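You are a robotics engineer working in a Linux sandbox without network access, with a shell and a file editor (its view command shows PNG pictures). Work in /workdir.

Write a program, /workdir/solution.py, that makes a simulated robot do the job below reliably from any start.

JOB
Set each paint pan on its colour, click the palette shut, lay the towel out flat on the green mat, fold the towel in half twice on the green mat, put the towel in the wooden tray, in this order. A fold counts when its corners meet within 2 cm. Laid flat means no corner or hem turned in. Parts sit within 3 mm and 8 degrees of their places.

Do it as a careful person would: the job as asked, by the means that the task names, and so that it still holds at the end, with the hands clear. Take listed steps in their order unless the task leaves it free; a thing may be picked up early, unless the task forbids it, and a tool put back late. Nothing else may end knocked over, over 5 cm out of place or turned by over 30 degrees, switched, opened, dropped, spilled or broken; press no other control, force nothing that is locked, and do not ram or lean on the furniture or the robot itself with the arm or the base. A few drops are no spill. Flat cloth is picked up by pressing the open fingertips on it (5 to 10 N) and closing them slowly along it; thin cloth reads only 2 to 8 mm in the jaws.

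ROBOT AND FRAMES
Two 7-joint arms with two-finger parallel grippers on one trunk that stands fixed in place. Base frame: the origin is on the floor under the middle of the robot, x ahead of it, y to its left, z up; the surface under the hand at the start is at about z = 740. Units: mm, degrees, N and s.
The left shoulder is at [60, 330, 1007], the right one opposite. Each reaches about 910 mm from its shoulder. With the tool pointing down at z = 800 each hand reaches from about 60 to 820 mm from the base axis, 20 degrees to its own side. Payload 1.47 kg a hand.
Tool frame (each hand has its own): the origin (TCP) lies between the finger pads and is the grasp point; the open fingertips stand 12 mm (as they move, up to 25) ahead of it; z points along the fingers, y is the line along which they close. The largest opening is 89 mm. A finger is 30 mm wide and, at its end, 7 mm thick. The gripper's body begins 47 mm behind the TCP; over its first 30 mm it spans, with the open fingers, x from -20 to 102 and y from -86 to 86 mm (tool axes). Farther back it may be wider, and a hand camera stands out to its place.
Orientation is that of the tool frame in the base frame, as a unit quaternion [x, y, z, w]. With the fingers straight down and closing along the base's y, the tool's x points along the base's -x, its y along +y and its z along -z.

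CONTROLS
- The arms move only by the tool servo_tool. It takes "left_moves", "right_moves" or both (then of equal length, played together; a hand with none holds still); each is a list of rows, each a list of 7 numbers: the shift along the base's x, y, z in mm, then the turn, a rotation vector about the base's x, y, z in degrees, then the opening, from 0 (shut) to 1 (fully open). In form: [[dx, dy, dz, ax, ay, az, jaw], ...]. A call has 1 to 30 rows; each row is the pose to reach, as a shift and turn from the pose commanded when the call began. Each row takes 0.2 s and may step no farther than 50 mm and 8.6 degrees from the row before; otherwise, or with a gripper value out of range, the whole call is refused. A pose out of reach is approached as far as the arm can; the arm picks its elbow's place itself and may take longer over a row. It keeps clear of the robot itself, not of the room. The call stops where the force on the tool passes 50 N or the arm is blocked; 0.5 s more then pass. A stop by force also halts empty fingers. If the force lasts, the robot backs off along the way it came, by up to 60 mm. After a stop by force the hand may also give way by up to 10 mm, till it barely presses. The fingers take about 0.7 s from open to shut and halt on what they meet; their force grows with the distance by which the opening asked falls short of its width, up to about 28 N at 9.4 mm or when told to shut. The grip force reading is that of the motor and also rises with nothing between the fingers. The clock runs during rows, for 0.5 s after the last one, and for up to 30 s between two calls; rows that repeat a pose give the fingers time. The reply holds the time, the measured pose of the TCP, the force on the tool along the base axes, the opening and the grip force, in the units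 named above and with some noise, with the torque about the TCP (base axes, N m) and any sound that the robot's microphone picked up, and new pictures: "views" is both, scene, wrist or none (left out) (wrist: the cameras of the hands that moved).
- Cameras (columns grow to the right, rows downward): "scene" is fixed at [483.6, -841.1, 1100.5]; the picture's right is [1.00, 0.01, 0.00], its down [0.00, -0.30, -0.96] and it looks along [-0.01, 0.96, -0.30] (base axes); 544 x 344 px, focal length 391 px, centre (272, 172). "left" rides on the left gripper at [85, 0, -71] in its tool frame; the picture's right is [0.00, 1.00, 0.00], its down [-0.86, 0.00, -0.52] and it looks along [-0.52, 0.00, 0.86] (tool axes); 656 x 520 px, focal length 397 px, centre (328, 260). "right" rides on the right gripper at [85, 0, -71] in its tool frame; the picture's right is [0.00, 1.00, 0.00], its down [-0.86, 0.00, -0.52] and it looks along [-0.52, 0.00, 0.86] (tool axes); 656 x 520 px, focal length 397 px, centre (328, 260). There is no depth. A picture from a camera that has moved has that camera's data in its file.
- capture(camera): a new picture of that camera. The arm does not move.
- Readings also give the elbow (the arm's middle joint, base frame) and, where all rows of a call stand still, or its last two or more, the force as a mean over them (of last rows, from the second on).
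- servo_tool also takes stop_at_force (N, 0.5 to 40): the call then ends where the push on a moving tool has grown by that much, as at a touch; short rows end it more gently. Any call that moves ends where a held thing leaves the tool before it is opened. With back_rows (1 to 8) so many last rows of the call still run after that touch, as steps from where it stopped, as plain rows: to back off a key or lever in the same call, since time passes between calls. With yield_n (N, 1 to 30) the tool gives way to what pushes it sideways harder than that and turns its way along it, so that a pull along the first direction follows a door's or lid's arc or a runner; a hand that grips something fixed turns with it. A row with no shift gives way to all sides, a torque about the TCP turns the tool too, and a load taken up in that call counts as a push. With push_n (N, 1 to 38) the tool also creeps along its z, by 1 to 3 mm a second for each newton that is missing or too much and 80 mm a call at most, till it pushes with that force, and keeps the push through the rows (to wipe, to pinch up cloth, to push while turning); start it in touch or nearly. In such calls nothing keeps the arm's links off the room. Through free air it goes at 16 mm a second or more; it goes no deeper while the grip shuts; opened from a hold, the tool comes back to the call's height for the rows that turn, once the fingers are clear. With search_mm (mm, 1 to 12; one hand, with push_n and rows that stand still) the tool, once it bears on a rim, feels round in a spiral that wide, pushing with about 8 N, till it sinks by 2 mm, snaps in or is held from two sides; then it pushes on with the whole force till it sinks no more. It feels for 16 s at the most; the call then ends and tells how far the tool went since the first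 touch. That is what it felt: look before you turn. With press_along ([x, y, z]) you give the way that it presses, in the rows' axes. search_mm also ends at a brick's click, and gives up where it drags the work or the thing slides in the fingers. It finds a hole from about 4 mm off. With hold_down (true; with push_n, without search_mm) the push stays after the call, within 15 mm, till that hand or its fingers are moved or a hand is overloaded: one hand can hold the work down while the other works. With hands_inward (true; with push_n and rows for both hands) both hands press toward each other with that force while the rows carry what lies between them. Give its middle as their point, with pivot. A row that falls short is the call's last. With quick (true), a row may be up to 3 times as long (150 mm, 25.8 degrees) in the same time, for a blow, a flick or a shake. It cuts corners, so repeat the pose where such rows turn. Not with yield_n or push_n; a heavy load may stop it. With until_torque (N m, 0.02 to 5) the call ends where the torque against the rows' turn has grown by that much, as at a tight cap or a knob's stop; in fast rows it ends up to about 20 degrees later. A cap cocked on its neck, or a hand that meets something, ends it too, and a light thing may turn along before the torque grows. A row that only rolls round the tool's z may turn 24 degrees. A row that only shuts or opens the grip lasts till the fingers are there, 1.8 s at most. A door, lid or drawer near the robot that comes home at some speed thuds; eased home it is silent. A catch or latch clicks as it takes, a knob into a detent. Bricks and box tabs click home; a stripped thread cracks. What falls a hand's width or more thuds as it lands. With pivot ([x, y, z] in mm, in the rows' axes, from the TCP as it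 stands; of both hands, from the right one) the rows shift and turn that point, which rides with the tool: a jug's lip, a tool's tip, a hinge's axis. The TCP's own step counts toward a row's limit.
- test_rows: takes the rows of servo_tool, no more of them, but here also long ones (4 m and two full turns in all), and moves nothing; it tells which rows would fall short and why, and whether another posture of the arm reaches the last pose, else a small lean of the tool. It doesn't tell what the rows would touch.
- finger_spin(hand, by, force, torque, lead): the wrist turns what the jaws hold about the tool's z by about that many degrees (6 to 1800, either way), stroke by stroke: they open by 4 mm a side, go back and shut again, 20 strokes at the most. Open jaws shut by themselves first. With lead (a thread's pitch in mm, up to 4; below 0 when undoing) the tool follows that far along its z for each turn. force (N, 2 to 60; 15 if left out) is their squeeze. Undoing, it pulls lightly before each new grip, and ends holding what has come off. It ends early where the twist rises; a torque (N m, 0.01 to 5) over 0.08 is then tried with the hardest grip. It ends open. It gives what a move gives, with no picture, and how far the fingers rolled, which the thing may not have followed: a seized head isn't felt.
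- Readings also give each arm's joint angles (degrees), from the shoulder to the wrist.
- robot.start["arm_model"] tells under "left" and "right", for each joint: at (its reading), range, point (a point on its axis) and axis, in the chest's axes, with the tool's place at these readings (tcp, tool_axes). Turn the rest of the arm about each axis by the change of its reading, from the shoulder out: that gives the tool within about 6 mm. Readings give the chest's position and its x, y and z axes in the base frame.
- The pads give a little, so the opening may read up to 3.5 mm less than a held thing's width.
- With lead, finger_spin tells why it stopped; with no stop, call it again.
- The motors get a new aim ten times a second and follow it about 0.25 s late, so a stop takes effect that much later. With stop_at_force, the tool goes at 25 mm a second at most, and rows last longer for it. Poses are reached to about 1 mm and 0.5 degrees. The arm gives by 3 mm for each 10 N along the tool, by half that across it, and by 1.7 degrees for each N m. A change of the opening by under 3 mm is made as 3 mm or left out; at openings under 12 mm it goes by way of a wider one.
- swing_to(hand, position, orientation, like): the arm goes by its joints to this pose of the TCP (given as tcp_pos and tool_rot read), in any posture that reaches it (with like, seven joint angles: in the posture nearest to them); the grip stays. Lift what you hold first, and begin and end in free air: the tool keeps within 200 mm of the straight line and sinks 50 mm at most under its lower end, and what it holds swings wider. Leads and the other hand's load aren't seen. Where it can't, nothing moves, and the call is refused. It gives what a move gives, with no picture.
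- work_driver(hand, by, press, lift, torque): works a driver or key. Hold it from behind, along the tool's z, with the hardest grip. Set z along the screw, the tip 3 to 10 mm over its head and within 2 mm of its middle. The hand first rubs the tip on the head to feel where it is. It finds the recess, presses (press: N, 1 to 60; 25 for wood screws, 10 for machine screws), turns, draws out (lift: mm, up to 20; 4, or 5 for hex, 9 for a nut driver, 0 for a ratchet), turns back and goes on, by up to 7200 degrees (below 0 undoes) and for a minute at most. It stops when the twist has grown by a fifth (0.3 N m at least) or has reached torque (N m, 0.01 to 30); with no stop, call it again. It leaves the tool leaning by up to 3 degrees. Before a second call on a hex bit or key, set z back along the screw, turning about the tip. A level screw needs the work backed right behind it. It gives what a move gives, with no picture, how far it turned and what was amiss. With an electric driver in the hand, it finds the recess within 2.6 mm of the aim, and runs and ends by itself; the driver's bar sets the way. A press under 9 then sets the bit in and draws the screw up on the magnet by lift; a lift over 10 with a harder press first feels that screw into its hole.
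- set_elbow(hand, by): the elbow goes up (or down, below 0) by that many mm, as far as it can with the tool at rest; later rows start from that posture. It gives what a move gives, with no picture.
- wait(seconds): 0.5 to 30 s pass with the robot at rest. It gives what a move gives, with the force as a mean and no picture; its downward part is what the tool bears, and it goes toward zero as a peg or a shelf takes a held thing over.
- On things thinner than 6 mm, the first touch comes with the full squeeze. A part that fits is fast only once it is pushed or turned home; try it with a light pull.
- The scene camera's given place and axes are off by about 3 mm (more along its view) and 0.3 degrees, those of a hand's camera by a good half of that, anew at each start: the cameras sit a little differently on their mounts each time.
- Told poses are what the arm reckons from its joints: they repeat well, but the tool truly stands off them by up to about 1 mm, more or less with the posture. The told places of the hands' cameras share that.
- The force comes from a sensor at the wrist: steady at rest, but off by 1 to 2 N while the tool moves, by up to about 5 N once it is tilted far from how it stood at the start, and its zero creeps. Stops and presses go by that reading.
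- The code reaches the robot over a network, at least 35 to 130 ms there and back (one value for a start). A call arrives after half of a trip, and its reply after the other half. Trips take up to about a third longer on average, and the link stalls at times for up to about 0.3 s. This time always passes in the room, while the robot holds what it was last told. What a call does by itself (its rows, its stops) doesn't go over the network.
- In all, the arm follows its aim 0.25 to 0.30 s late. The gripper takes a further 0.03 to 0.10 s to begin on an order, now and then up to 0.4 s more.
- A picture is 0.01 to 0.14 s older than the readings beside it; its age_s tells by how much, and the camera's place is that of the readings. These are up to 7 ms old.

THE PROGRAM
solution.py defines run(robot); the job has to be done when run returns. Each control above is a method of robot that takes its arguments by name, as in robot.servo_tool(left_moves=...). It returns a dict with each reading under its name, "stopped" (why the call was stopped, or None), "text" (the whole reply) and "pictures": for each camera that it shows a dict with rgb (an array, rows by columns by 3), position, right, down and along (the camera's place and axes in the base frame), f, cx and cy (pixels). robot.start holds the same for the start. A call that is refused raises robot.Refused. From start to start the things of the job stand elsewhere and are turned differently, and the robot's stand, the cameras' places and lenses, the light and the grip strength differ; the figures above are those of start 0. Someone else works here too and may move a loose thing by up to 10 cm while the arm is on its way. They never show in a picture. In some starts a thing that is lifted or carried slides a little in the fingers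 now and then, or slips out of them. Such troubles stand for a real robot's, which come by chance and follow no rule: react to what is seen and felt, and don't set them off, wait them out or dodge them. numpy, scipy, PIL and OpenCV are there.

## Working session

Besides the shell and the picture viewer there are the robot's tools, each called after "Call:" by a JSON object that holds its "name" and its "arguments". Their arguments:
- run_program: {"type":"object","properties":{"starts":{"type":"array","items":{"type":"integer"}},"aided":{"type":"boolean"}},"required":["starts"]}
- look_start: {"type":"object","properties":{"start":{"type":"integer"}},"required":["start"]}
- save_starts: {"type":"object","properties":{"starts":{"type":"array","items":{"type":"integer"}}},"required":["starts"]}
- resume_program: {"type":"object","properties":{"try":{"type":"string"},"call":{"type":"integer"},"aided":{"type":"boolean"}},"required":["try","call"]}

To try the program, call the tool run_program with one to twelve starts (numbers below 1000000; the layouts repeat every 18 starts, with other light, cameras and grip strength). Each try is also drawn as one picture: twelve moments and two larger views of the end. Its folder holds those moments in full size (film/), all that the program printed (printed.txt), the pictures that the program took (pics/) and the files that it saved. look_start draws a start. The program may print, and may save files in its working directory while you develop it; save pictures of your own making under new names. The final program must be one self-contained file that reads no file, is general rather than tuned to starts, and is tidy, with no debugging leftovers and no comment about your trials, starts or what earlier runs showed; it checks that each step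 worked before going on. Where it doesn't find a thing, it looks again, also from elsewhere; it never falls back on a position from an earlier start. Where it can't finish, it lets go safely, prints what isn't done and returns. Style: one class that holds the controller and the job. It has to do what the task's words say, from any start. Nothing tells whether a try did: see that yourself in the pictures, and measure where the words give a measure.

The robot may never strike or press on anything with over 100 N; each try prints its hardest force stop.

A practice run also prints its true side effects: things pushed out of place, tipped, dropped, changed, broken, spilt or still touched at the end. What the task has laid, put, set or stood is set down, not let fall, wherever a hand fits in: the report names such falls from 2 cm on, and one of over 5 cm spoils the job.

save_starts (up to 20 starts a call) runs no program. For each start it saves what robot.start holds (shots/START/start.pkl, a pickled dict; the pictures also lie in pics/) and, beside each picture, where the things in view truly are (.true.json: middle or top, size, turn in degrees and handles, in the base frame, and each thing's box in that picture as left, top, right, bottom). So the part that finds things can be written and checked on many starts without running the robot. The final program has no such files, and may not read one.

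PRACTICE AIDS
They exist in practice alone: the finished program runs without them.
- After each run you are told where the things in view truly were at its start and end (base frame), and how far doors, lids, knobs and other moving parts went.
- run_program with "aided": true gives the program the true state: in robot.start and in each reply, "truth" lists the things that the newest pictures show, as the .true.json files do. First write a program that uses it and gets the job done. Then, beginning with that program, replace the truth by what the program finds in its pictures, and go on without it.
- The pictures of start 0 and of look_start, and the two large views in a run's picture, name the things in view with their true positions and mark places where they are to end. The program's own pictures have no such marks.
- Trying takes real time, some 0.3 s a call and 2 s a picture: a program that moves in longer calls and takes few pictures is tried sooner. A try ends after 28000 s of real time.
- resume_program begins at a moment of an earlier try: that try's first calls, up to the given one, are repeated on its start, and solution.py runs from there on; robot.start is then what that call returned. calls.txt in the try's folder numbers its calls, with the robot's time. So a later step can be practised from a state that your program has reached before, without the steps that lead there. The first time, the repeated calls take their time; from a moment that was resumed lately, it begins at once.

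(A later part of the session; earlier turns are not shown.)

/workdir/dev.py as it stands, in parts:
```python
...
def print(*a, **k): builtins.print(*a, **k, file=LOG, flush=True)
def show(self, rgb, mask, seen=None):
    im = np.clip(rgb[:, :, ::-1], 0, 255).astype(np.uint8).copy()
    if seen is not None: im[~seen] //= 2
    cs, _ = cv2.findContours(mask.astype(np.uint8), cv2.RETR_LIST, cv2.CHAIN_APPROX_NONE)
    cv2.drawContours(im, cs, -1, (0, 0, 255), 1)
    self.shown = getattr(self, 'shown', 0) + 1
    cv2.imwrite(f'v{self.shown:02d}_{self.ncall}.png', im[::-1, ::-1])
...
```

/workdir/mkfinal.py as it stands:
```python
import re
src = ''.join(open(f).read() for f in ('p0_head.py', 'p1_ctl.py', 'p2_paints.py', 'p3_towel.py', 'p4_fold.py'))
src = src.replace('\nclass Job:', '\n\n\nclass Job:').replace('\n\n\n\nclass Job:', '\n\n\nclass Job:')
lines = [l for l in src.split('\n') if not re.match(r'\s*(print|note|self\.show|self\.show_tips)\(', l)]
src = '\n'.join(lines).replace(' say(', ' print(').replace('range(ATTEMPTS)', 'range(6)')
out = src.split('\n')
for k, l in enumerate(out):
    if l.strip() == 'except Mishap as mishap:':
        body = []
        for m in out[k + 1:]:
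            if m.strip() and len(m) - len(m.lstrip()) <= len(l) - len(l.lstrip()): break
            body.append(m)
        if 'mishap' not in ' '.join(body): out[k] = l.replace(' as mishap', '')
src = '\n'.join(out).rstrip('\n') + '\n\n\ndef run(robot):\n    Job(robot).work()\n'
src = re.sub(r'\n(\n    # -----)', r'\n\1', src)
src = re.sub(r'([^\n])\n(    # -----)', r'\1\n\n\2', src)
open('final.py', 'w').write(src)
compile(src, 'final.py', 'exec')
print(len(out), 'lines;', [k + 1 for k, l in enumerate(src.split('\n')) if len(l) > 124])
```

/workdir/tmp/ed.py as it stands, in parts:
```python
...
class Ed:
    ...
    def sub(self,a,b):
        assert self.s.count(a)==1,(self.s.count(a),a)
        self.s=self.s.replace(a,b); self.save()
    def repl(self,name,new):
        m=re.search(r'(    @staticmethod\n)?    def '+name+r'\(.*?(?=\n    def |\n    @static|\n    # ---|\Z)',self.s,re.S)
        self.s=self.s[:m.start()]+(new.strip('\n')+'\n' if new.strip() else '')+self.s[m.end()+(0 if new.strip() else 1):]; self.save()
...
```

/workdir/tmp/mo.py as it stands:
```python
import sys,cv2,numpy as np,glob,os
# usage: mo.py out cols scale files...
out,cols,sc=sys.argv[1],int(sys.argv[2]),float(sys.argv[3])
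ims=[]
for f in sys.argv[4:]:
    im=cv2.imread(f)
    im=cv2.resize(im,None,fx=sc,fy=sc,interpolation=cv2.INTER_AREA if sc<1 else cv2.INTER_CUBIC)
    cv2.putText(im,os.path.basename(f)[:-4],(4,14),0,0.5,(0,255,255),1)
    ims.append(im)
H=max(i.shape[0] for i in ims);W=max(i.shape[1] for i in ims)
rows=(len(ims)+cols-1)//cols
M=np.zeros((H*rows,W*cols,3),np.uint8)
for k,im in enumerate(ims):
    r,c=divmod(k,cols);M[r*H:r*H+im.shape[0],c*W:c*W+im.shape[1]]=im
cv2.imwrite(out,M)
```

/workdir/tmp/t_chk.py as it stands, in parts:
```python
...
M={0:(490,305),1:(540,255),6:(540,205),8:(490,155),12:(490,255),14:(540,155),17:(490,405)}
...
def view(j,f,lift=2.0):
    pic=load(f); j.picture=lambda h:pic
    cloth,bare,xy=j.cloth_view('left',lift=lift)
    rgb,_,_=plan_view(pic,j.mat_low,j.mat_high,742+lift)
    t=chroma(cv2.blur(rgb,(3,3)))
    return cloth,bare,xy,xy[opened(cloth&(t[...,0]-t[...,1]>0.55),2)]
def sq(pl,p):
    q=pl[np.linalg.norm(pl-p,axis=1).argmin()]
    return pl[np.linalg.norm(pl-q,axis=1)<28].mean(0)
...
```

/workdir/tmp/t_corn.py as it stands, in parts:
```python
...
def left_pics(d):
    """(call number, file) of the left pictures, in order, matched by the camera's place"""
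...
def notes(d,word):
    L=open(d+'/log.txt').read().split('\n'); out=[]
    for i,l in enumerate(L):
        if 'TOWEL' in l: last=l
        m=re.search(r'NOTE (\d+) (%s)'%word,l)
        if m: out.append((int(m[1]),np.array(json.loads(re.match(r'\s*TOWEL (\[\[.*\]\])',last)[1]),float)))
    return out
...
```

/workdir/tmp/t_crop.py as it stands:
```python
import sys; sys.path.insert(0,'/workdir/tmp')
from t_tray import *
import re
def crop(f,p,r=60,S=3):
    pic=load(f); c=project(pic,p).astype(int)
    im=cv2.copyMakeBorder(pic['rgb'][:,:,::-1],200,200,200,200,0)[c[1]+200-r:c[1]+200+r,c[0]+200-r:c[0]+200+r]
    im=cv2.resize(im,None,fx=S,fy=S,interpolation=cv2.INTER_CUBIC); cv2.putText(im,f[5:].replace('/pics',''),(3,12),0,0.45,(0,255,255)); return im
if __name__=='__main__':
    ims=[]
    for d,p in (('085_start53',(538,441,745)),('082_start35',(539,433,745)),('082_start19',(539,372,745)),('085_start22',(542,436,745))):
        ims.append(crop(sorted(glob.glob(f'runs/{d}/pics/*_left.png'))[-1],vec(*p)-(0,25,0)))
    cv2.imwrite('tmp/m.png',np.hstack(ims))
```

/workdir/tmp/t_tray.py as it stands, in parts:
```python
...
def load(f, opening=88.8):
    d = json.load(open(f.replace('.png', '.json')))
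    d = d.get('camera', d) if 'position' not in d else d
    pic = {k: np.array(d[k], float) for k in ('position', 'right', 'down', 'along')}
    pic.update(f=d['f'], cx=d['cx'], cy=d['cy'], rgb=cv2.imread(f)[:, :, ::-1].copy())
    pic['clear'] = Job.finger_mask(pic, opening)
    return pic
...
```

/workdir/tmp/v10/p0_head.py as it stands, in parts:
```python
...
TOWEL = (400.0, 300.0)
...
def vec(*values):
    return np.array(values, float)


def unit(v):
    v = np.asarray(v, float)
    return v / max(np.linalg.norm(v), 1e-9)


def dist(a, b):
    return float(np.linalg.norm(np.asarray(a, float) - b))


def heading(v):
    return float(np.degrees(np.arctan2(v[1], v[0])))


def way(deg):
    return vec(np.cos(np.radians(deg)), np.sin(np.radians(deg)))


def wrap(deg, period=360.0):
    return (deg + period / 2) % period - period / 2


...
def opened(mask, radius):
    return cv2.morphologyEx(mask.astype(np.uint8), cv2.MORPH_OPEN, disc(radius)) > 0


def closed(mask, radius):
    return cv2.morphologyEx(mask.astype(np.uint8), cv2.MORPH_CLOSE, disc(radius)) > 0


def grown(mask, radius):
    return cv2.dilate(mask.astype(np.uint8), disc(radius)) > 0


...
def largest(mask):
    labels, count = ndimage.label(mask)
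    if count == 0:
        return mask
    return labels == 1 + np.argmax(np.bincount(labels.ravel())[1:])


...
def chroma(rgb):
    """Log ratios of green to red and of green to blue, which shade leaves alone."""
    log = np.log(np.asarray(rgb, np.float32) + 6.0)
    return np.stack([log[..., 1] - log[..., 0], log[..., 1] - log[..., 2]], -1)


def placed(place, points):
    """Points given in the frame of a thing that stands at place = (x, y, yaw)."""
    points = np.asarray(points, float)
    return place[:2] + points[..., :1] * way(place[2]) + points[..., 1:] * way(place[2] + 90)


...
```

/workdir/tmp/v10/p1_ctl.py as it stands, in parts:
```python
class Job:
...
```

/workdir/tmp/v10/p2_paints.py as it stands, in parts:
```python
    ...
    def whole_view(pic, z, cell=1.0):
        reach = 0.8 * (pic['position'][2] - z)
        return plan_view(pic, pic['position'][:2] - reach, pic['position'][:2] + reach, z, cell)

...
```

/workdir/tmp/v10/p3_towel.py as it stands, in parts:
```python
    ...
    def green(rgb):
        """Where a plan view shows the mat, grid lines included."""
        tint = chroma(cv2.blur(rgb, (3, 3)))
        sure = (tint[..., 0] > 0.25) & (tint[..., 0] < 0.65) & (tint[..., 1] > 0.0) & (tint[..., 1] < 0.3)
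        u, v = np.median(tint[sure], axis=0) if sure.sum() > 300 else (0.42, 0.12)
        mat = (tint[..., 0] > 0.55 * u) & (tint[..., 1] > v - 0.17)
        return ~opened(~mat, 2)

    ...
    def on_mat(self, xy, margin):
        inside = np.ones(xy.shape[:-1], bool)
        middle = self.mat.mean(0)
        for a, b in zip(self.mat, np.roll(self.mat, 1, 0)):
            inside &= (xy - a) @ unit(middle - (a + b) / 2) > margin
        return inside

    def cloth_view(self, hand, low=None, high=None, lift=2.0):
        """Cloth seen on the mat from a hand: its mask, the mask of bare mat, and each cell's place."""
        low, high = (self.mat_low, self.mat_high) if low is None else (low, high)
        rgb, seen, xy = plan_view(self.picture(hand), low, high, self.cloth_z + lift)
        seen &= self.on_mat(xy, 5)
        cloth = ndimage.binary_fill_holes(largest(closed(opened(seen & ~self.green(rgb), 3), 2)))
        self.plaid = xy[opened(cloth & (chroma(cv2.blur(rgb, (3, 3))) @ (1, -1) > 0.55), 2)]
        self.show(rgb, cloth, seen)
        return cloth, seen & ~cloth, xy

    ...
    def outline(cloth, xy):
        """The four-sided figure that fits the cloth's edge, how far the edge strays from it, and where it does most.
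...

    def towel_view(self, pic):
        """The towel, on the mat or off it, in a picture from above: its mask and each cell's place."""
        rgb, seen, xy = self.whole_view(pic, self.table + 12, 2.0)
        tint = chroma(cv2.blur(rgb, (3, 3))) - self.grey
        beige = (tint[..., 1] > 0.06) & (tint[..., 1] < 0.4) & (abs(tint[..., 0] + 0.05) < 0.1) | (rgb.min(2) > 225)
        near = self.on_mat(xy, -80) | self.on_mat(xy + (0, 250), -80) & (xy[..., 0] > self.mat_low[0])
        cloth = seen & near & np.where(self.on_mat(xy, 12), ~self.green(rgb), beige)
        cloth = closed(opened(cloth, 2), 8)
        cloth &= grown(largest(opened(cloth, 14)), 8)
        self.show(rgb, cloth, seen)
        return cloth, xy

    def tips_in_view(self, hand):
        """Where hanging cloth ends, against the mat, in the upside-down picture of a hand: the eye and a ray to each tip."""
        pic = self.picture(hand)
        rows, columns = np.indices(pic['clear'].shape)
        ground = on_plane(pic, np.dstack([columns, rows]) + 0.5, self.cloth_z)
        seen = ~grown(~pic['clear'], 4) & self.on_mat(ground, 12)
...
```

View /workdir/tmp/m.png

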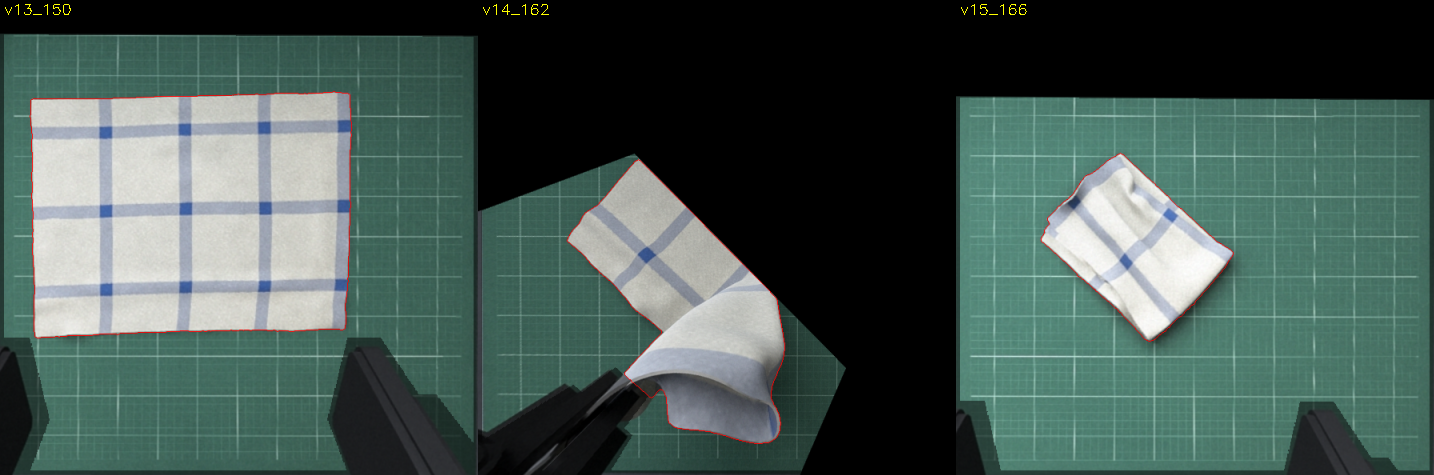

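```bash
cd /workdir && cat tmp/t_corn.py | head -30; python3 mkfinal.py; cat > tmp/t_wid.py <<'E'
import sys; sys.path.insert(0,'/workdir/tmp')
from t_chk import *
for d in sorted(glob.glob(f'runs/{sys.argv[1]}_start*')):
    L=open(d+'/log.txt').read()
    j=job(*M[int(d.split('start')[1])%18]); P=left_pics(d)
    fl=notes(d,'FLAT')
    for m in re.finditer(r'\[(\d+) servo[^\n]*\n *TOWEL (\[\[[^\n]*\]\])[^\n]*\nfar corner \[ *([\d.]+) +([\d.]+) *\] (\S+) (\S+)',L):
        call=int(m[1]); T=np.array(json.loads(m[2]),float); c=vec(float(m[3]),float(m[4]))
        try: T0=[t for cc,t in fl if cc<call][-1]
        except: continue
        mm=T0.mean(0)
        C,D,A,B=sorted(range(4),key=lambda k:heading(T0[k]-mm))
        R=np.array([way(45),way(135)])
        cloth,bare,xy,pl=view(j,P[max(k for k in P if k<=call)],3.0)
        q=(xy[cloth]-c)@R.T
        w=[round(np.ptp(q[abs(q[:,0]+r)<3][:,1])) for r in (25,45,65,85)]
        lo=[round((q[abs(q[:,0]+r)<3][:,1]).min()) for r in (25,45,65,85)]
        s=(sq(pl,c)-c)@R.T
        r=lambda v:(R@v[:2]).round().astype(int).tolist()
        print(f'{d[5:]:13s}','A-B',r(T[A]-T[B]),'seen-B',r(c-T[B,:2]),'w',w,lo,'sq',s.round(), 'run/side',round(float(m[5])),round(float(m[6])))
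E
python3 tmp/t_wid.py '0[89][0178]'
```

```text
import sys; sys.path.insert(0,'/workdir/tmp')
from t_crop import *
def left_pics(d):
    """(call number, file) of the left pictures, in order, matched by the camera's place"""
    L=[x for x in open(d+'/log.txt') if x.startswith('[') and ' t=' in x and '] l ' in x]
    poses=[(int(x[1:].split()[0]),vec(*map(float,re.search(r'\] l ((?:\S+ ){7})',x)[1].split()))) for x in L]
    out=[]; last=0
    for f in sorted(glob.glob(d+'/pics/*_left.json'))[1:]:
        n=int(f.split('/')[-1][:3]); p=np.array(json.load(open(f))['position'])
        c=[(k,dist(q[:3]+axes(q)@EYE,p)) for k,q in poses if k>last and k<=n]
        c=[k for k,e in c if e<4]
        if c: last=c[0]; out.append((last,f.replace('.json','.png')))
    return dict(out)
def notes(d,word):
    L=open(d+'/log.txt').read().split('\n'); out=[]
    for i,l in enumerate(L):
        if 'TOWEL' in l: last=l
        m=re.search(r'NOTE (\d+) (%s)'%word,l)
        if m: out.append((int(m[1]),np.array(json.loads(re.match(r'\s*TOWEL (\[\[.*\]\])',last)[1]),float)))
    return out
def plan(f,c,r=50,z=744,S=2.4,T=None):
    pic=load(f); rgb,seen,xy=plan_view(pic,c[:2]-r,c[:2]+r,z,1/S)
    im=np.clip(rgb[::-1,::-1,::-1],0,255).astype(np.uint8).copy()
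    for p in (T if T is not None else []):
        q=on_plane(pic,project(pic,p),z); u=(c[:2]+r-q)*S; cv2.circle(im,(int(u[1]),int(u[0])),2,(0,0,255),-1)
    return im
if __name__=='__main__':
    rows=[]
    for d in ('090_start114','090_start106','082_start19','085_start23','090_start117','082_start35'):
        P=left_pics('runs/'+d); call,T=notes('runs/'+d,'FLAT')[0]
1529 lines; [388, 389, 934, 1029, 1129, 1204, 1213]
087_start36   A-B [-3, 0] seen-B [-3, 1] w [145, 146, 146, 467] [-145, -145, -144, -144] sq [-91. -54.] run/side 271 18
087_start44   A-B [-1, -1] seen-B [-3, -1] w [137, 138, 138, 137] [-136, -136, -136, -136] sq [-90. -56.] run/side 265 10
087_start46   A-B [4, 3] seen-B [-1, 3] w [141, 141, 140, 444] [-143, -142, -142, -142] sq [-86. -43.] run/side 259 15
087_start48   A-B [3, -6] seen-B [-1, 1] w [146, 148, 450, 470] [-144, -145, -145, -144] sq [-90. -54.] run/side 270 17
088_start47   A-B [-2, -1] seen-B [1, 1] w [138, 139, 139, 433] [-138, -138, -138, -138] sq [-88. -57.] run/side 270 14
088_start51   A-B [5, -1] seen-B [3, 0] w [139, 139, 139, 472] [-139, -139, -139, -139] sq [-88. -42.] run/side 270 14
090_start103  A-B [-1, 1] seen-B [-40, 46] w [457, 477, 497, 499] [-182, -182, -182, -182] sq [-18. -16.] run/side 224 59
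090_start103  A-B [6, -1] seen-B [2, -2] w [138, 139, 464, 484] [-139, -139, -139, -139] sq [ -2. -55.] run/side 258 14
090_start104  A-B [-3, -25] seen-B [1, -4] w [134, 135, 134, 134] [-136, -136, -136, -136] sq [-82. -58.] run/side 260 10
090_start106  A-B [-2, 1] seen-B [0, 1] w [141, 141, 141, 434] [-141, -141, -141, -141] sq [-88. -58.] run/side 268 19
090_start107  A-B [-1, 1] seen-B [-3, 2] w [540, 561, 566, 546] [-142, -142, -142, -142] sq [-130.  -91.] run/side 272 19
090_start114  A-B [4, 3] seen-B [7, 4] w [139, 138, 137, 434] [-140, -140, -140, -140] sq [-93. -45.] run/side 268 18
090_start117  A-B [-4, 1] seen-B [1, 1] w [141, 141, 141, 140] [-141, -141, -141, -141] sq [-107.  -72.] run/side 276 16
091_start120  A-B [-5, -5] seen-B [-1, 5] w [142, 141, 144, 475] [-144, -144, -144, -144] sq [-90. -60.] run/side 260 23
091_start122  A-B [-1, 2] seen-B [-5, 2] w [144, 144, 143, 144] [-144, -144, -144, -144] sq [-87. -42.] run/side 262 22
091_start127  A-B [8, 1] seen-B [1, 3] w [141, 141, 457, 468] [-140, -140, -140, -140] sq [-89. -56.] run/side 262 18
091_start129  A-B [-3, 0] seen-B [-2, -1] w [138, 139, 139, 437] [-139, -139, -139, -139] sq [-89. -57.] run/side 263 17
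091_start134  A-B [-4, -2] seen-B [-3, 1] w [144, 144, 144, 144] [-144, -144, -144, -144] sq [-90. -58.] run/side 267 22
091_start136  A-B [6, 1] seen-B [4, 4] w [141, 140, 139, 433] [-140, -140, -140, -140] sq [-91. -42.] run/side 267 19
```

```bash
cd /workdir && cat tmp/t_tray.py | head -30; for r in runs/091_start122 runs/091_start127; do grep 'NOTE\|TOWEL' $r/log.txt | tail -9 | cut -c1-170; done; ls runs/091_start122/pics | tail -4;  python3 tmp/mo.py tmp/m.png 4 0.6 $(for r in 091_start122 091_start127 091_start129 091_start134 090_start104 090_start114 090_start106 091_start136; do ls runs/$r/pics/*_right.png | tail -1; done)
```

```text
import sys, json, glob, numpy as np, cv2
sys.path.insert(0, '/workdir')
import final as F
from final import *
def load(f, opening=88.8):
    d = json.load(open(f.replace('.png', '.json')))
    d = d.get('camera', d) if 'position' not in d else d
    pic = {k: np.array(d[k], float) for k in ('position', 'right', 'down', 'along')}
    pic.update(f=d['f'], cx=d['cx'], cy=d['cy'], rgb=cv2.imread(f)[:, :, ::-1].copy())
    pic['clear'] = Job.finger_mask(pic, opening)
    return pic
def job(cx, cy):
    j = Job.__new__(Job); j.table = 740.0; j.cloth_z = 742.0
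    j.mat = np.array([[-1, -1], [-1, 1], [1, 1], [1, -1]]) * 300.0 + (cx, cy); j.mat_low, j.mat_high = j.mat.min(0), j.mat.max(0)
    return j
if __name__ == '__main__':
  for r, m in (('082_start19', (540, 255)), ('082_start24', (540, 205)), ('082_start32', (540, 155)), ('082_start35', (490, 405)), ('078_start11', (490, 205)), ('069_start13', (490, 305))):
    f = sorted(glob.glob(f'runs/{r}/pics/*_right.png'))[-1]
    pic = load(f); j = job(*m)
    t = chroma(pic['rgb'][pic['clear']]); j.grey = np.median(t[(abs(t) < 0.2).all(1)], axis=0)
    tray = vec(m[0] - 172, m[1] - 455, 90)
    cloth, wood = (placed(vec(0, 0, -tray[2]), xy[mask] - tray[:2]) for mask, xy in (j.towel_view(pic), j.wood_view(pic)))
    wood = wood[(abs(wood) < np.divide(TRAY, 2) + 25).all(1)]
    print(r, j.grey.round(3), len(cloth), cloth.min(0).round(), cloth.max(0).round(), len(wood), np.percentile(wood, (0.5, 99.5), axis=0).round().tolist())
NOTE 67 FLAT [294, 292, 394, 387, 485, 491]
    TOWEL [[385, 215, 926], [537, 356, 743], [539, 355, 745], [391, 214, 926]] 0.31 939.0 [6, 3, 277, 273, 276, 274]
    TOWEL [[527, 353, 747], [536, 356, 743], [538, 356, 744], [533, 350, 746]] 0.27 758.0 [7, 2, 10, 8, 12, 7]
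NOTE 83 MEET [[534.0, 353.0], [536.0, 354.0], [526.0, 353.0]] 10 [7, 2, 10, 8, 12, 7]
NOTE 83 FOLDED [7, 2, 10, 8, 12, 7]
    TOWEL [[527, 353, 747], [536, 356, 743], [538, 356, 744], [533, 350, 746]] 0.27 758.0 [7, 2, 10, 8, 12, 7]
NOTE 87 CREASE 3.9 2.9 [7, 2, 10, 8, 12, 7]
    TOWEL [[298, -213, 751], [302, -183, 746], [305, -183, 748], [309, -201, 752]] 0.27 768.0 [16, 4, 31, 19, 31, 20]
NOTE 91 END 4 [16, 4, 31, 19, 31, 20]
    TOWEL [[539, 374, 749], [538, 371, 747], [543, 377, 743], [529, 370, 755]] 0.27 763.0 [12, 9, 4, 20, 8, 12]
NOTE 180 MISHAP the towel slipped out [12, 9, 4, 20, 8, 12]
    TOWEL [[547, 384, 750], [546, 381, 748], [551, 387, 743], [537, 380, 755]] 0.27 763.0 [12, 9, 4, 20, 9, 11]
NOTE 186 CREASE 0.8 27.4 [12, 9, 4, 20, 9, 11]
NOTE 187 MISHAP the towel slipped out [12, 9, 4, 20, 9, 11]
    TOWEL [[554, 391, 751], [553, 390, 748], [558, 396, 743], [521, 380, 752]] 0.28 765.0 [35, 9, 3, 41, 10, 34]
NOTE 192 CREASE 2.0 28.0 [35, 9, 3, 41, 10, 34]
    TOWEL [[300, -87, 753], [297, -88, 751], [296, -83, 746], [285, -124, 756]] 0.28 769.0 [40, 7, 4, 44, 9, 38]
NOTE 197 END 4 [40, 7, 4, 44, 9, 38]
111_right.json
111_right.png
119_right.json
119_right.png
```

View /workdir/tmp/m.png

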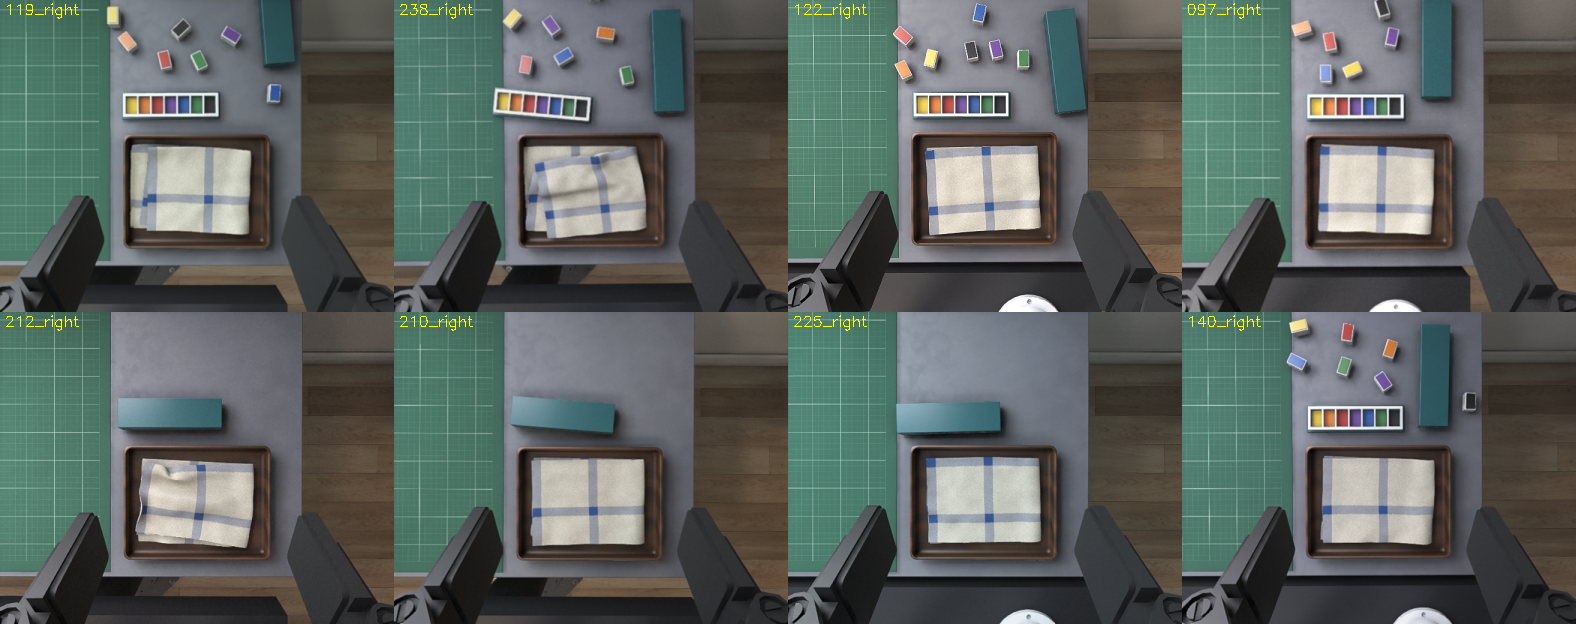

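```bash
cd /workdir && cat > tmp/t_chk2.py <<'E'
import sys; sys.path.insert(0,'/workdir/tmp')
from t_chk import *
for d in sorted(glob.glob(f'runs/{sys.argv[1]}_start*')):
    m=M[int(d.split('start')[1])%18]; j=job(*m); P=left_pics(d); L=open(d+'/log.txt').read()
    if 'in tray' not in L: continue
    c0,T0=notes(d,'FLAT')[-1]; mm=T0.mean(0); C,D,A,B=sorted(range(4),key=lambda k:heading(T0[k]-mm))
    T=np.array(json.loads(re.findall(r'TOWEL (\[\[.*?\]\])',L)[-1]),float)
    cloth,bare,xy,pl=view(j,P[max(k for k in P if k<=c0)]); quad=j.outline(cloth,xy)[0]
    u,v=unit(quad[1]-quad[2]),unit(quad[1]-quad[0])
    o=quad[1]-sq(pl,quad[1]-100*u-50*v); o=vec(o@u,o@v)
    pic=load(sorted(glob.glob(d+'/pics/*_right.png'))[-1])
    t = chroma(pic['rgb'][pic['clear']]); j.grey = np.median(t[(abs(t) < 0.2).all(1)], axis=0)
    cloth,xy=j.towel_view(pic); rgb,seen,_=j.whole_view(pic,752,2.0)
    pl=xy[opened(cloth&(chroma(cv2.blur(rgb,(3,3)))@(1,-1)>0.5),1)]
    pts=xy[cloth]; yaw=90+wrap(cv2.minAreaRect(pts.astype(np.float32))[2]-90,90)
    S=pts[np.argmax(pts@way(yaw+45))]
    ov=placed(vec(0,0,yaw),o); Dp=sq(pl,S-ov)+ov
    tm=max(dist(p,q) for p in T for q in T)
    print(f'{d[5:]:13s}',o.round(),'Derr',(Dp-T[D,:2]).round(),'true',round(tm),'est',round(dist(S,Dp)),placed(vec(0,0,-yaw),S-Dp).round(),'size',np.ptp(pts@way(yaw)).round(),np.ptp(pts@way(yaw+90)).round(),round(yaw))
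E
python3 tmp/t_chk2.py '0[89][01278]'
```

```text
082_start19   [109.  45.] Derr [-3.  2.] true 15 est 16 [-16.   1.] size 186.0 138.0 89
082_start24   [106.  57.] Derr [ 3. -1.] true 8 est 17 [-14.   9.] size 191.0 166.0 91Traceback (most recent call last):
  File "/workdir/tmp/t_chk2.py", line 17, in <module>
    ov=placed(vec(0,0,yaw),o); Dp=sq(pl,S-ov)+ov
                                  ~~^^^^^^^^^
  File "/workdir/tmp/t_chk.py", line 13, in sq
    q=pl[np.linalg.norm(pl-p,axis=1).argmin()]
         ~~~~~~~~~~~~~~~~~~~~~~~~~~~~~~~~~~^^
ValueError: attempt to get argmin of an empty sequence
```

```bash
cd /workdir && sed -i 's/pl=xy\[opened(cloth&(chroma(cv2.blur(rgb,(3,3)))@(1,-1)>0.5),1)\]/tt=chroma(rgb)@(1,-1); pl=xy[opened(cloth\&(tt>0.5),1)]; print(np.percentile(tt[opened(cloth,2)],(50,85,95,98,99.5)).round(2),end=" ")\n    if not len(pl): print(); continue/' tmp/t_chk2.py; python3 tmp/t_chk2.py '0[89][01278]'
```

```text
[-0.1   0.02  0.05  0.06  0.75] 082_start19   [109.  45.] Derr [-3.  1.] true 15 est 15 [-15.   1.] size 186.0 138.0 89
[-0.12 -0.01  0.04  0.04  0.58] 082_start24   [106.  57.] Derr [ 3. -1.] true 8 est 17 [-14.   9.] size 191.0 166.0 91
[0.01 0.09 0.16 0.17 0.17] 
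[-0.08  0.03  0.06  0.06  0.74] 082_start35   [107.  43.] Derr [-6.  1.] true 14 est 12 [-9.  7.] size 194.0 144.0 90
[-0.06  0.07  0.09  0.1   0.8 ] 087_start36   [104.  41.] Derr [ 2. -6.] true 8 est 13 [-13.   2.] size 187.0 150.0 91
[-0.08  0.04  0.08  0.08  0.8 ] 087_start44   [109.  45.] Derr [-2.  7.] true 19 est 23 [-15.  17.] size 191.0 154.0 86
[0.02 0.15 0.18 0.19 0.9 ] 087_start46   [105.  56.] Derr [-1. -1.] true 9 est 7 [-5.  5.] size 202.0 176.0 90
[-0.07  0.07  0.09  0.1   0.81] 087_start48   [106.  43.] Derr [1. 6.] true 14 est 18 [-17.   5.] size 188.0 152.0 90
[-0.07  0.08  0.09  0.1   0.8 ] 088_start47   [108.  44.] Derr [-2. -1.] true 6 est 17 [-17.  -1.] size 195.0 159.0 87
[-0.16 -0.05 -0.01 -0.    0.69] 088_start51   [107.  55.] Derr [2. 2.] true 9 est 19 [-18.   2.] size 190.0 155.0 88
[-0.03  0.1   0.11  0.12  0.81] 090_start103  [91. 41.] Derr [-2.  2.] true 8 est 10 [4. 9.] size 188.0 172.0 91
[-0.09  0.03  0.06  0.07  0.57] 090_start104  [110.  47.] Derr [-15.   4.] true 26 est 10 [-9.  3.] size 200.0 155.0 85
[-0.03  0.1   0.13  0.13  0.87] 090_start106  [106.  44.] Derr [-4. -2.] true 9 est 14 [-14.  -1.] size 185.0 137.0 91
[-0.08  0.06  0.08  0.1   0.76] 090_start107  [110.  45.] Derr [-4.  9.] true 7 est 15 [-15.  -1.] size 194.0 158.0 91
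[-0.09  0.03  0.07  0.08  0.73] 090_start114  [107.  57.] Derr [3. 1.] true 19 est 17 [-15.   6.] size 190.0 158.0 91
[-0.17 -0.03 -0.01 -0.    0.72] 090_start117  [111.  47.] Derr [-8.  5.] true 10 est 19 [-19.  -4.] size 194.0 155.0 93
[-0.12  0.01  0.04  0.05  0.67] 091_start120  [109.  45.] Derr [-0.  4.] true 16 est 25 [-24.   6.] size 194.0 168.0 90
[-0.06  0.08  0.1   0.28  0.83] 091_start122  [105.  58.] Derr [4. 2.] true 31 est 29 [29. -1.] size 220.0 159.0 87
[-0.07  0.08  0.1   0.56  0.83] 091_start127  [105.  40.] Derr [7. 6.] true 44 est 17 [17. -1.] size 218.0 176.0 90
[-0.1   0.02  0.05  0.06  0.78] 091_start129  [107.  43.] Derr [3. 1.] true 11 est 19 [-18.   7.] size 184.0 143.0 92
[-0.09  0.03  0.06  0.07  0.68] 091_start134  [108.  45.] Derr [-6.  6.] true 14 est 16 [-16.   2.] size 187.0 140.0 88
[-0.06  0.05  0.1   0.1   0.8 ] 091_start136  [108.  56.] Derr [4. 3.] true 12 est 19 [-19.   2.] size 194.0 156.0 88
```

```bash
cd /workdir && cp -r p0_head.py p1_ctl.py p2_paints.py p3_towel.py p4_fold.py tmp/v10/ 2>/dev/null; python3 - <<'E'
import sys; sys.path.insert(0,'tmp')
from ed import Ed
e=Ed('p3_towel.py')
e.sub("""        self.plaid = xy[opened(cloth & (chroma(cv2.blur(rgb, (3, 3))) @ (1, -1) > 0.55), 2)]
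""","""        self.plaid = xy[opened(cloth & (chroma(rgb) @ (1, -1) > 0.5), 2)]
""")
e.repl('towel_view','''
    def towel_view(self, pic):
        """The towel, on the mat or off it, in a picture from above: its mask and each cell's place."""
        rgb, seen, xy = self.whole_view(pic, self.table + 12, 2.0)
        tint = chroma(cv2.blur(rgb, (3, 3))) - self.grey
        beige = (tint[..., 1] > 0.06) & (tint[..., 1] < 0.4) & (abs(tint[..., 0] + 0.05) < 0.1) | (rgb.min(2) > 225)
        near = self.on_mat(xy, -80) | self.on_mat(xy + (0, 250), -80) & (xy[..., 0] > self.mat_low[0])
        cloth = seen & near & np.where(self.on_mat(xy, 12), ~self.green(rgb), beige)
        cloth = closed(opened(cloth, 2), 8)
        cloth &= grown(largest(opened(cloth, 14)), 8)
        if cloth.any():
            stripes = (tint[..., 1] < -0.07) & (rgb[..., 2] > 0.6 * np.median(rgb[cloth, 2]))
            cloth = opened(closed(cloth | stripes & seen & grown(cloth, 11), 2), 2)
        self.plaid = xy[opened(cloth & (chroma(rgb) @ (1, -1) > 0.5), 1)]
        self.show(rgb, cloth, seen)
        return cloth, xy
''')
E
cp final.py tmp/final_old.py; python3 mkfinal.py; python3 tmp/t_chk2.py '0[89][01278]' | cut -c30-
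cat > tmp/t_heap.py <<'E'
import sys; sys.path.insert(0,'/workdir/tmp')
from t_chk import *
import final_old as O
ims=[]
for d in sorted(glob.glob('runs/091_start*')+glob.glob('runs/08[78]_start*')):
    m=M[int(d.split('start')[1])%18]; j=job(*m)
    fs=sorted(glob.glob(d+'/pics/*_right.png'))
    pic=load(fs[1]); t = chroma(pic['rgb'][pic['clear']]); j.grey = np.median(t[(abs(t) < 0.2).all(1)], axis=0)
    pic=load(fs[2])
    a,xy=j.towel_view(pic); b,_=O.Job.towel_view(j,pic)
    if not a.any(): print(d,'none'); continue
    tip=lambda c:max(xy[c], key=lambda p: p @ way(140))
    print(d,a.sum(),b.sum(),(tip(a)-tip(b)).round())
E
python3 tmp/t_heap.py
```

```text
1533 lines; [388, 389, 938, 1033, 1133, 1208, 1217]
 ] 082_start19   [109.  45.] Derr [-4.  1.] true 15 est 17 [-17.   0.] size 200.0 152.0 89
7] 082_start24   [106.  57.] Derr [7. 1.] true 8 est 15 [-13.   8.] size 200.0 162.0 89
2_start32   [110.  46.] Derr [-9.  5.] true 8 est 18 [-18.  -6.] size 198.0 150.0 90
 ] 082_start35   [107.  43.] Derr [-8.  0.] true 14 est 9 [-9.  3.] size 199.0 158.0 91
5] 087_start36   [104.  41.] Derr [ 2. -6.] true 8 est 13 [-13.   2.] size 203.0 153.0 91
4] 087_start44   [109.  45.] Derr [-2.  7.] true 19 est 22 [-14.  17.] size 199.0 165.0 86
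7_start46   [105.  56.] Derr [-1. -1.] true 9 est 4 [-3.  3.] size 202.0 176.0 90
5] 087_start48   [106.  43.] Derr [-5.  3.] true 14 est 15 [-15.  -0.] size 204.0 156.0 93
4] 088_start47   [108.  44.] Derr [-2. -1.] true 6 est 17 [-17.  -1.] size 202.0 159.0 87
4] 088_start51   [107.  55.] Derr [2. 2.] true 9 est 19 [-19.   3.] size 198.0 155.0 88
5] 090_start103  [91. 41.] Derr [-2.  2.] true 8 est 10 [4. 9.] size 199.0 172.0 91
1] 090_start104  [110.  47.] Derr [-16.   4.] true 26 est 9 [-9.  3.] size 198.0 155.0 85
9] 090_start106  [106.  44.] Derr [-4. -2.] true 9 est 14 [-14.  -1.] size 200.0 150.0 91
3] 090_start107  [110.  45.] Derr [-4.  9.] true 7 est 17 [-17.  -1.] size 198.0 158.0 91
1] 090_start114  [107.  57.] Derr [4. 2.] true 19 est 14 [-14.   3.] size 199.0 157.0 91
5] 090_start117  [111.  47.] Derr [-3.  8.] true 10 est 21 [-21.   0.] size 198.0 154.0 90
8] 091_start120  [109.  45.] Derr [-0.  4.] true 16 est 25 [-24.   6.] size 200.0 168.0 90
3] 091_start122  [105.  58.] Derr [4. 2.] true 31 est 29 [29. -1.] size 220.0 159.0 87
4] 091_start127  [105.  40.] Derr [7. 6.] true 44 est 17 [17. -1.] size 218.0 176.0 90
 ] 091_start129  [107.  43.] Derr [ 1. -0.] true 11 est 17 [-17.   5.] size 201.0 157.0 94
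1] 091_start134  [108.  45.] Derr [-6.  6.] true 14 est 18 [-18.  -1.] size 203.0 152.0 88
4] 091_start136  [108.  56.] Derr [4. 3.] true 12 est 19 [-19.   2.] size 200.0 156.0 88
runs/087_start36 none
runs/087_start44 none
runs/087_start46 none
runs/087_start48 none
runs/088_start45 none
runs/088_start47 none
runs/088_start49 none
runs/088_start51 none
runs/091_start120 7716 7712 [0. 0.]
runs/091_start122 7626 7623 [0. 0.]
runs/091_start125 7664 7659 [0. 0.]
runs/091_start127 8160 8146 [0. 0.]
runs/091_start129 7622 7617 [0. 0.]
runs/091_start131 7258 7252 [0. 0.]
runs/091_start134 8042 8037 [0. 0.]
runs/091_start136 7183 7141 [0. 0.]
```

```bash
cd /workdir && cat > tmp/t_v.py <<'E'
import sys; sys.path.insert(0,'/workdir/tmp')
from t_chk import *
ims=[]
for r in ('091_start129','091_start120','090_start107','091_start127'):
    d='runs/'+r; m=M[int(d.split('start')[1])%18]; j=job(*m)
    pic=load(sorted(glob.glob(d+'/pics/*_right.png'))[-1])
    t = chroma(pic['rgb'][pic['clear']]); j.grey = np.median(t[(abs(t) < 0.2).all(1)], axis=0)
    cloth,xy=j.towel_view(pic); rgb,seen,_=j.whole_view(pic,752,2.0)
    a,b=np.argwhere(cloth).mean(0).astype(int); s=np.s_[a-60:a+60,b-70:b+70]
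    im=cv2.resize(rgb[s][:,:,::-1].astype(np.uint8),None,fx=3,fy=3); mk=cv2.resize(cloth[s].astype(np.uint8),None,fx=3,fy=3,interpolation=0)
    cv2.drawContours(im,cv2.findContours(mk,cv2.RETR_LIST,cv2.CHAIN_APPROX_NONE)[0],-1,(0,0,255),1); ims.append(im[::-1,::-1])
    tint = chroma(cv2.blur(rgb, (3, 3))) - j.grey
    print(j.grey, tint[a+10,b+35:b+56].round(2).tolist())
cv2.imwrite('tmp/m.png',np.hstack(ims))
E
python3 tmp/t_v.py
```

```text
[-0.01709461 -0.03733778] [[-0.019999999552965164, 0.10999999940395355], [-0.019999999552965164, 0.10999999940395355], [-0.019999999552965164, 0.10999999940395355], [-0.019999999552965164, 0.10999999940395355], [-0.019999999552965164, 0.10999999940395355], [-0.019999999552965164, 0.10999999940395355], [-0.019999999552965164, 0.10999999940395355], [-0.019999999552965164, 0.10999999940395355], [-0.019999999552965164, 0.10999999940395355], [-0.019999999552965164, 0.09000000357627869], [-0.009999999776482582, 0.05999999865889549], [0.009999999776482582, 0.019999999552965164], [0.009999999776482582, -0.009999999776482582], [0.009999999776482582, -0.009999999776482582], [0.019999999552965164, -0.009999999776482582], [0.009999999776482582, -0.009999999776482582], [0.009999999776482582, -0.009999999776482582], [0.0, -0.009999999776482582], [-0.03999999910593033, 0.019999999552965164], [-0.12999999523162842, 0.07999999821186066], [-0.2199999988079071, 0.1599999964237213]]
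[-0.03077173 -0.04082203] [[-0.019999999552965164, 0.10999999940395355], [-0.019999999552965164, 0.10999999940395355], [-0.009999999776482582, 0.10999999940395355], [-0.009999999776482582, 0.10999999940395355], [-0.009999999776482582, 0.10999999940395355], [-0.009999999776482582, 0.10999999940395355], [-0.009999999776482582, 0.10000000149011612], [-0.009999999776482582, 0.09000000357627869], [-0.0, 0.07000000029802322], [0.009999999776482582, 0.029999999329447746], [0.019999999552965164, -0.0], [0.019999999552965164, -0.009999999776482582], [0.019999999552965164, -0.009999999776482582], [0.019999999552965164, -0.009999999776482582], [0.019999999552965164, -0.009999999776482582], [0.009999999776482582, -0.0], [-0.03999999910593033, 0.019999999552965164], [-0.11999999731779099, 0.07999999821186066], [-0.2199999988079071, 0.1599999964237213], [-0.23000000417232513, 0.18000000715255737], [-0.23000000417232513, 0.17000000178813934]]
[-0.01550436 -0.0621314 ] [[-0.029999999329447746, 0.11999999731779099], [-0.029999999329447746, 0.11999999731779099], [-0.029999999329447746, 0.11999999731779099], [-0.019999999552965164, 0.11999999731779099], [-0.019999999552965164, 0.11999999731779099], [-0.019999999552965164, 0.11999999731779099], [-0.019999999552965164, 0.11999999731779099], [-0.019999999552965164, 0.11999999731779099], [-0.009999999776482582, 0.10000000149011612], [0.0, 0.05999999865889549], [0.009999999776482582, 0.019999999552965164], [0.019999999552965164, -0.009999999776482582], [0.029999999329447746, -0.019999999552965164], [0.029999999329447746, -0.019999999552965164], [0.029999999329447746, -0.009999999776482582], [0.029999999329447746, -0.019999999552965164], [0.019999999552965164, -0.009999999776482582], [-0.009999999776482582, 0.0], [-0.07000000029802322, 0.05000000074505806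], [-0.17000000178813934, 0.11999999731779099], [-0.20000000298023224, 0.17000000178813934]]
[ 0.         -0.03550673] [[0.009999999776482582, 0.019999999552965164], [0.019999999552965164, -0.019999999552965164], [0.019999999552965164, -0.029999999329447746], [0.019999999552965164, -0.029999999329447746], [0.019999999552965164, -0.029999999329447746], [0.019999999552965164, -0.029999999329447746], [0.019999999552965164, -0.029999999329447746], [0.019999999552965164, -0.029999999329447746], [0.019999999552965164, -0.029999999329447746], [0.019999999552965164, -0.029999999329447746], [0.019999999552965164, -0.03999999910593033], [0.019999999552965164, -0.029999999329447746], [0.009999999776482582, -0.019999999552965164], [0.0, 0.019999999552965164], [-0.009999999776482582, 0.05999999865889549], [-0.019999999552965164, 0.07999999821186066], [-0.019999999552965164, 0.09000000357627869], [-0.019999999552965164, 0.09000000357627869], [-0.019999999552965164, 0.09000000357627869], [-0.029999999329447746, 0.09000000357627869], [-0.05999999865889549, 0.10000000149011612]]
```

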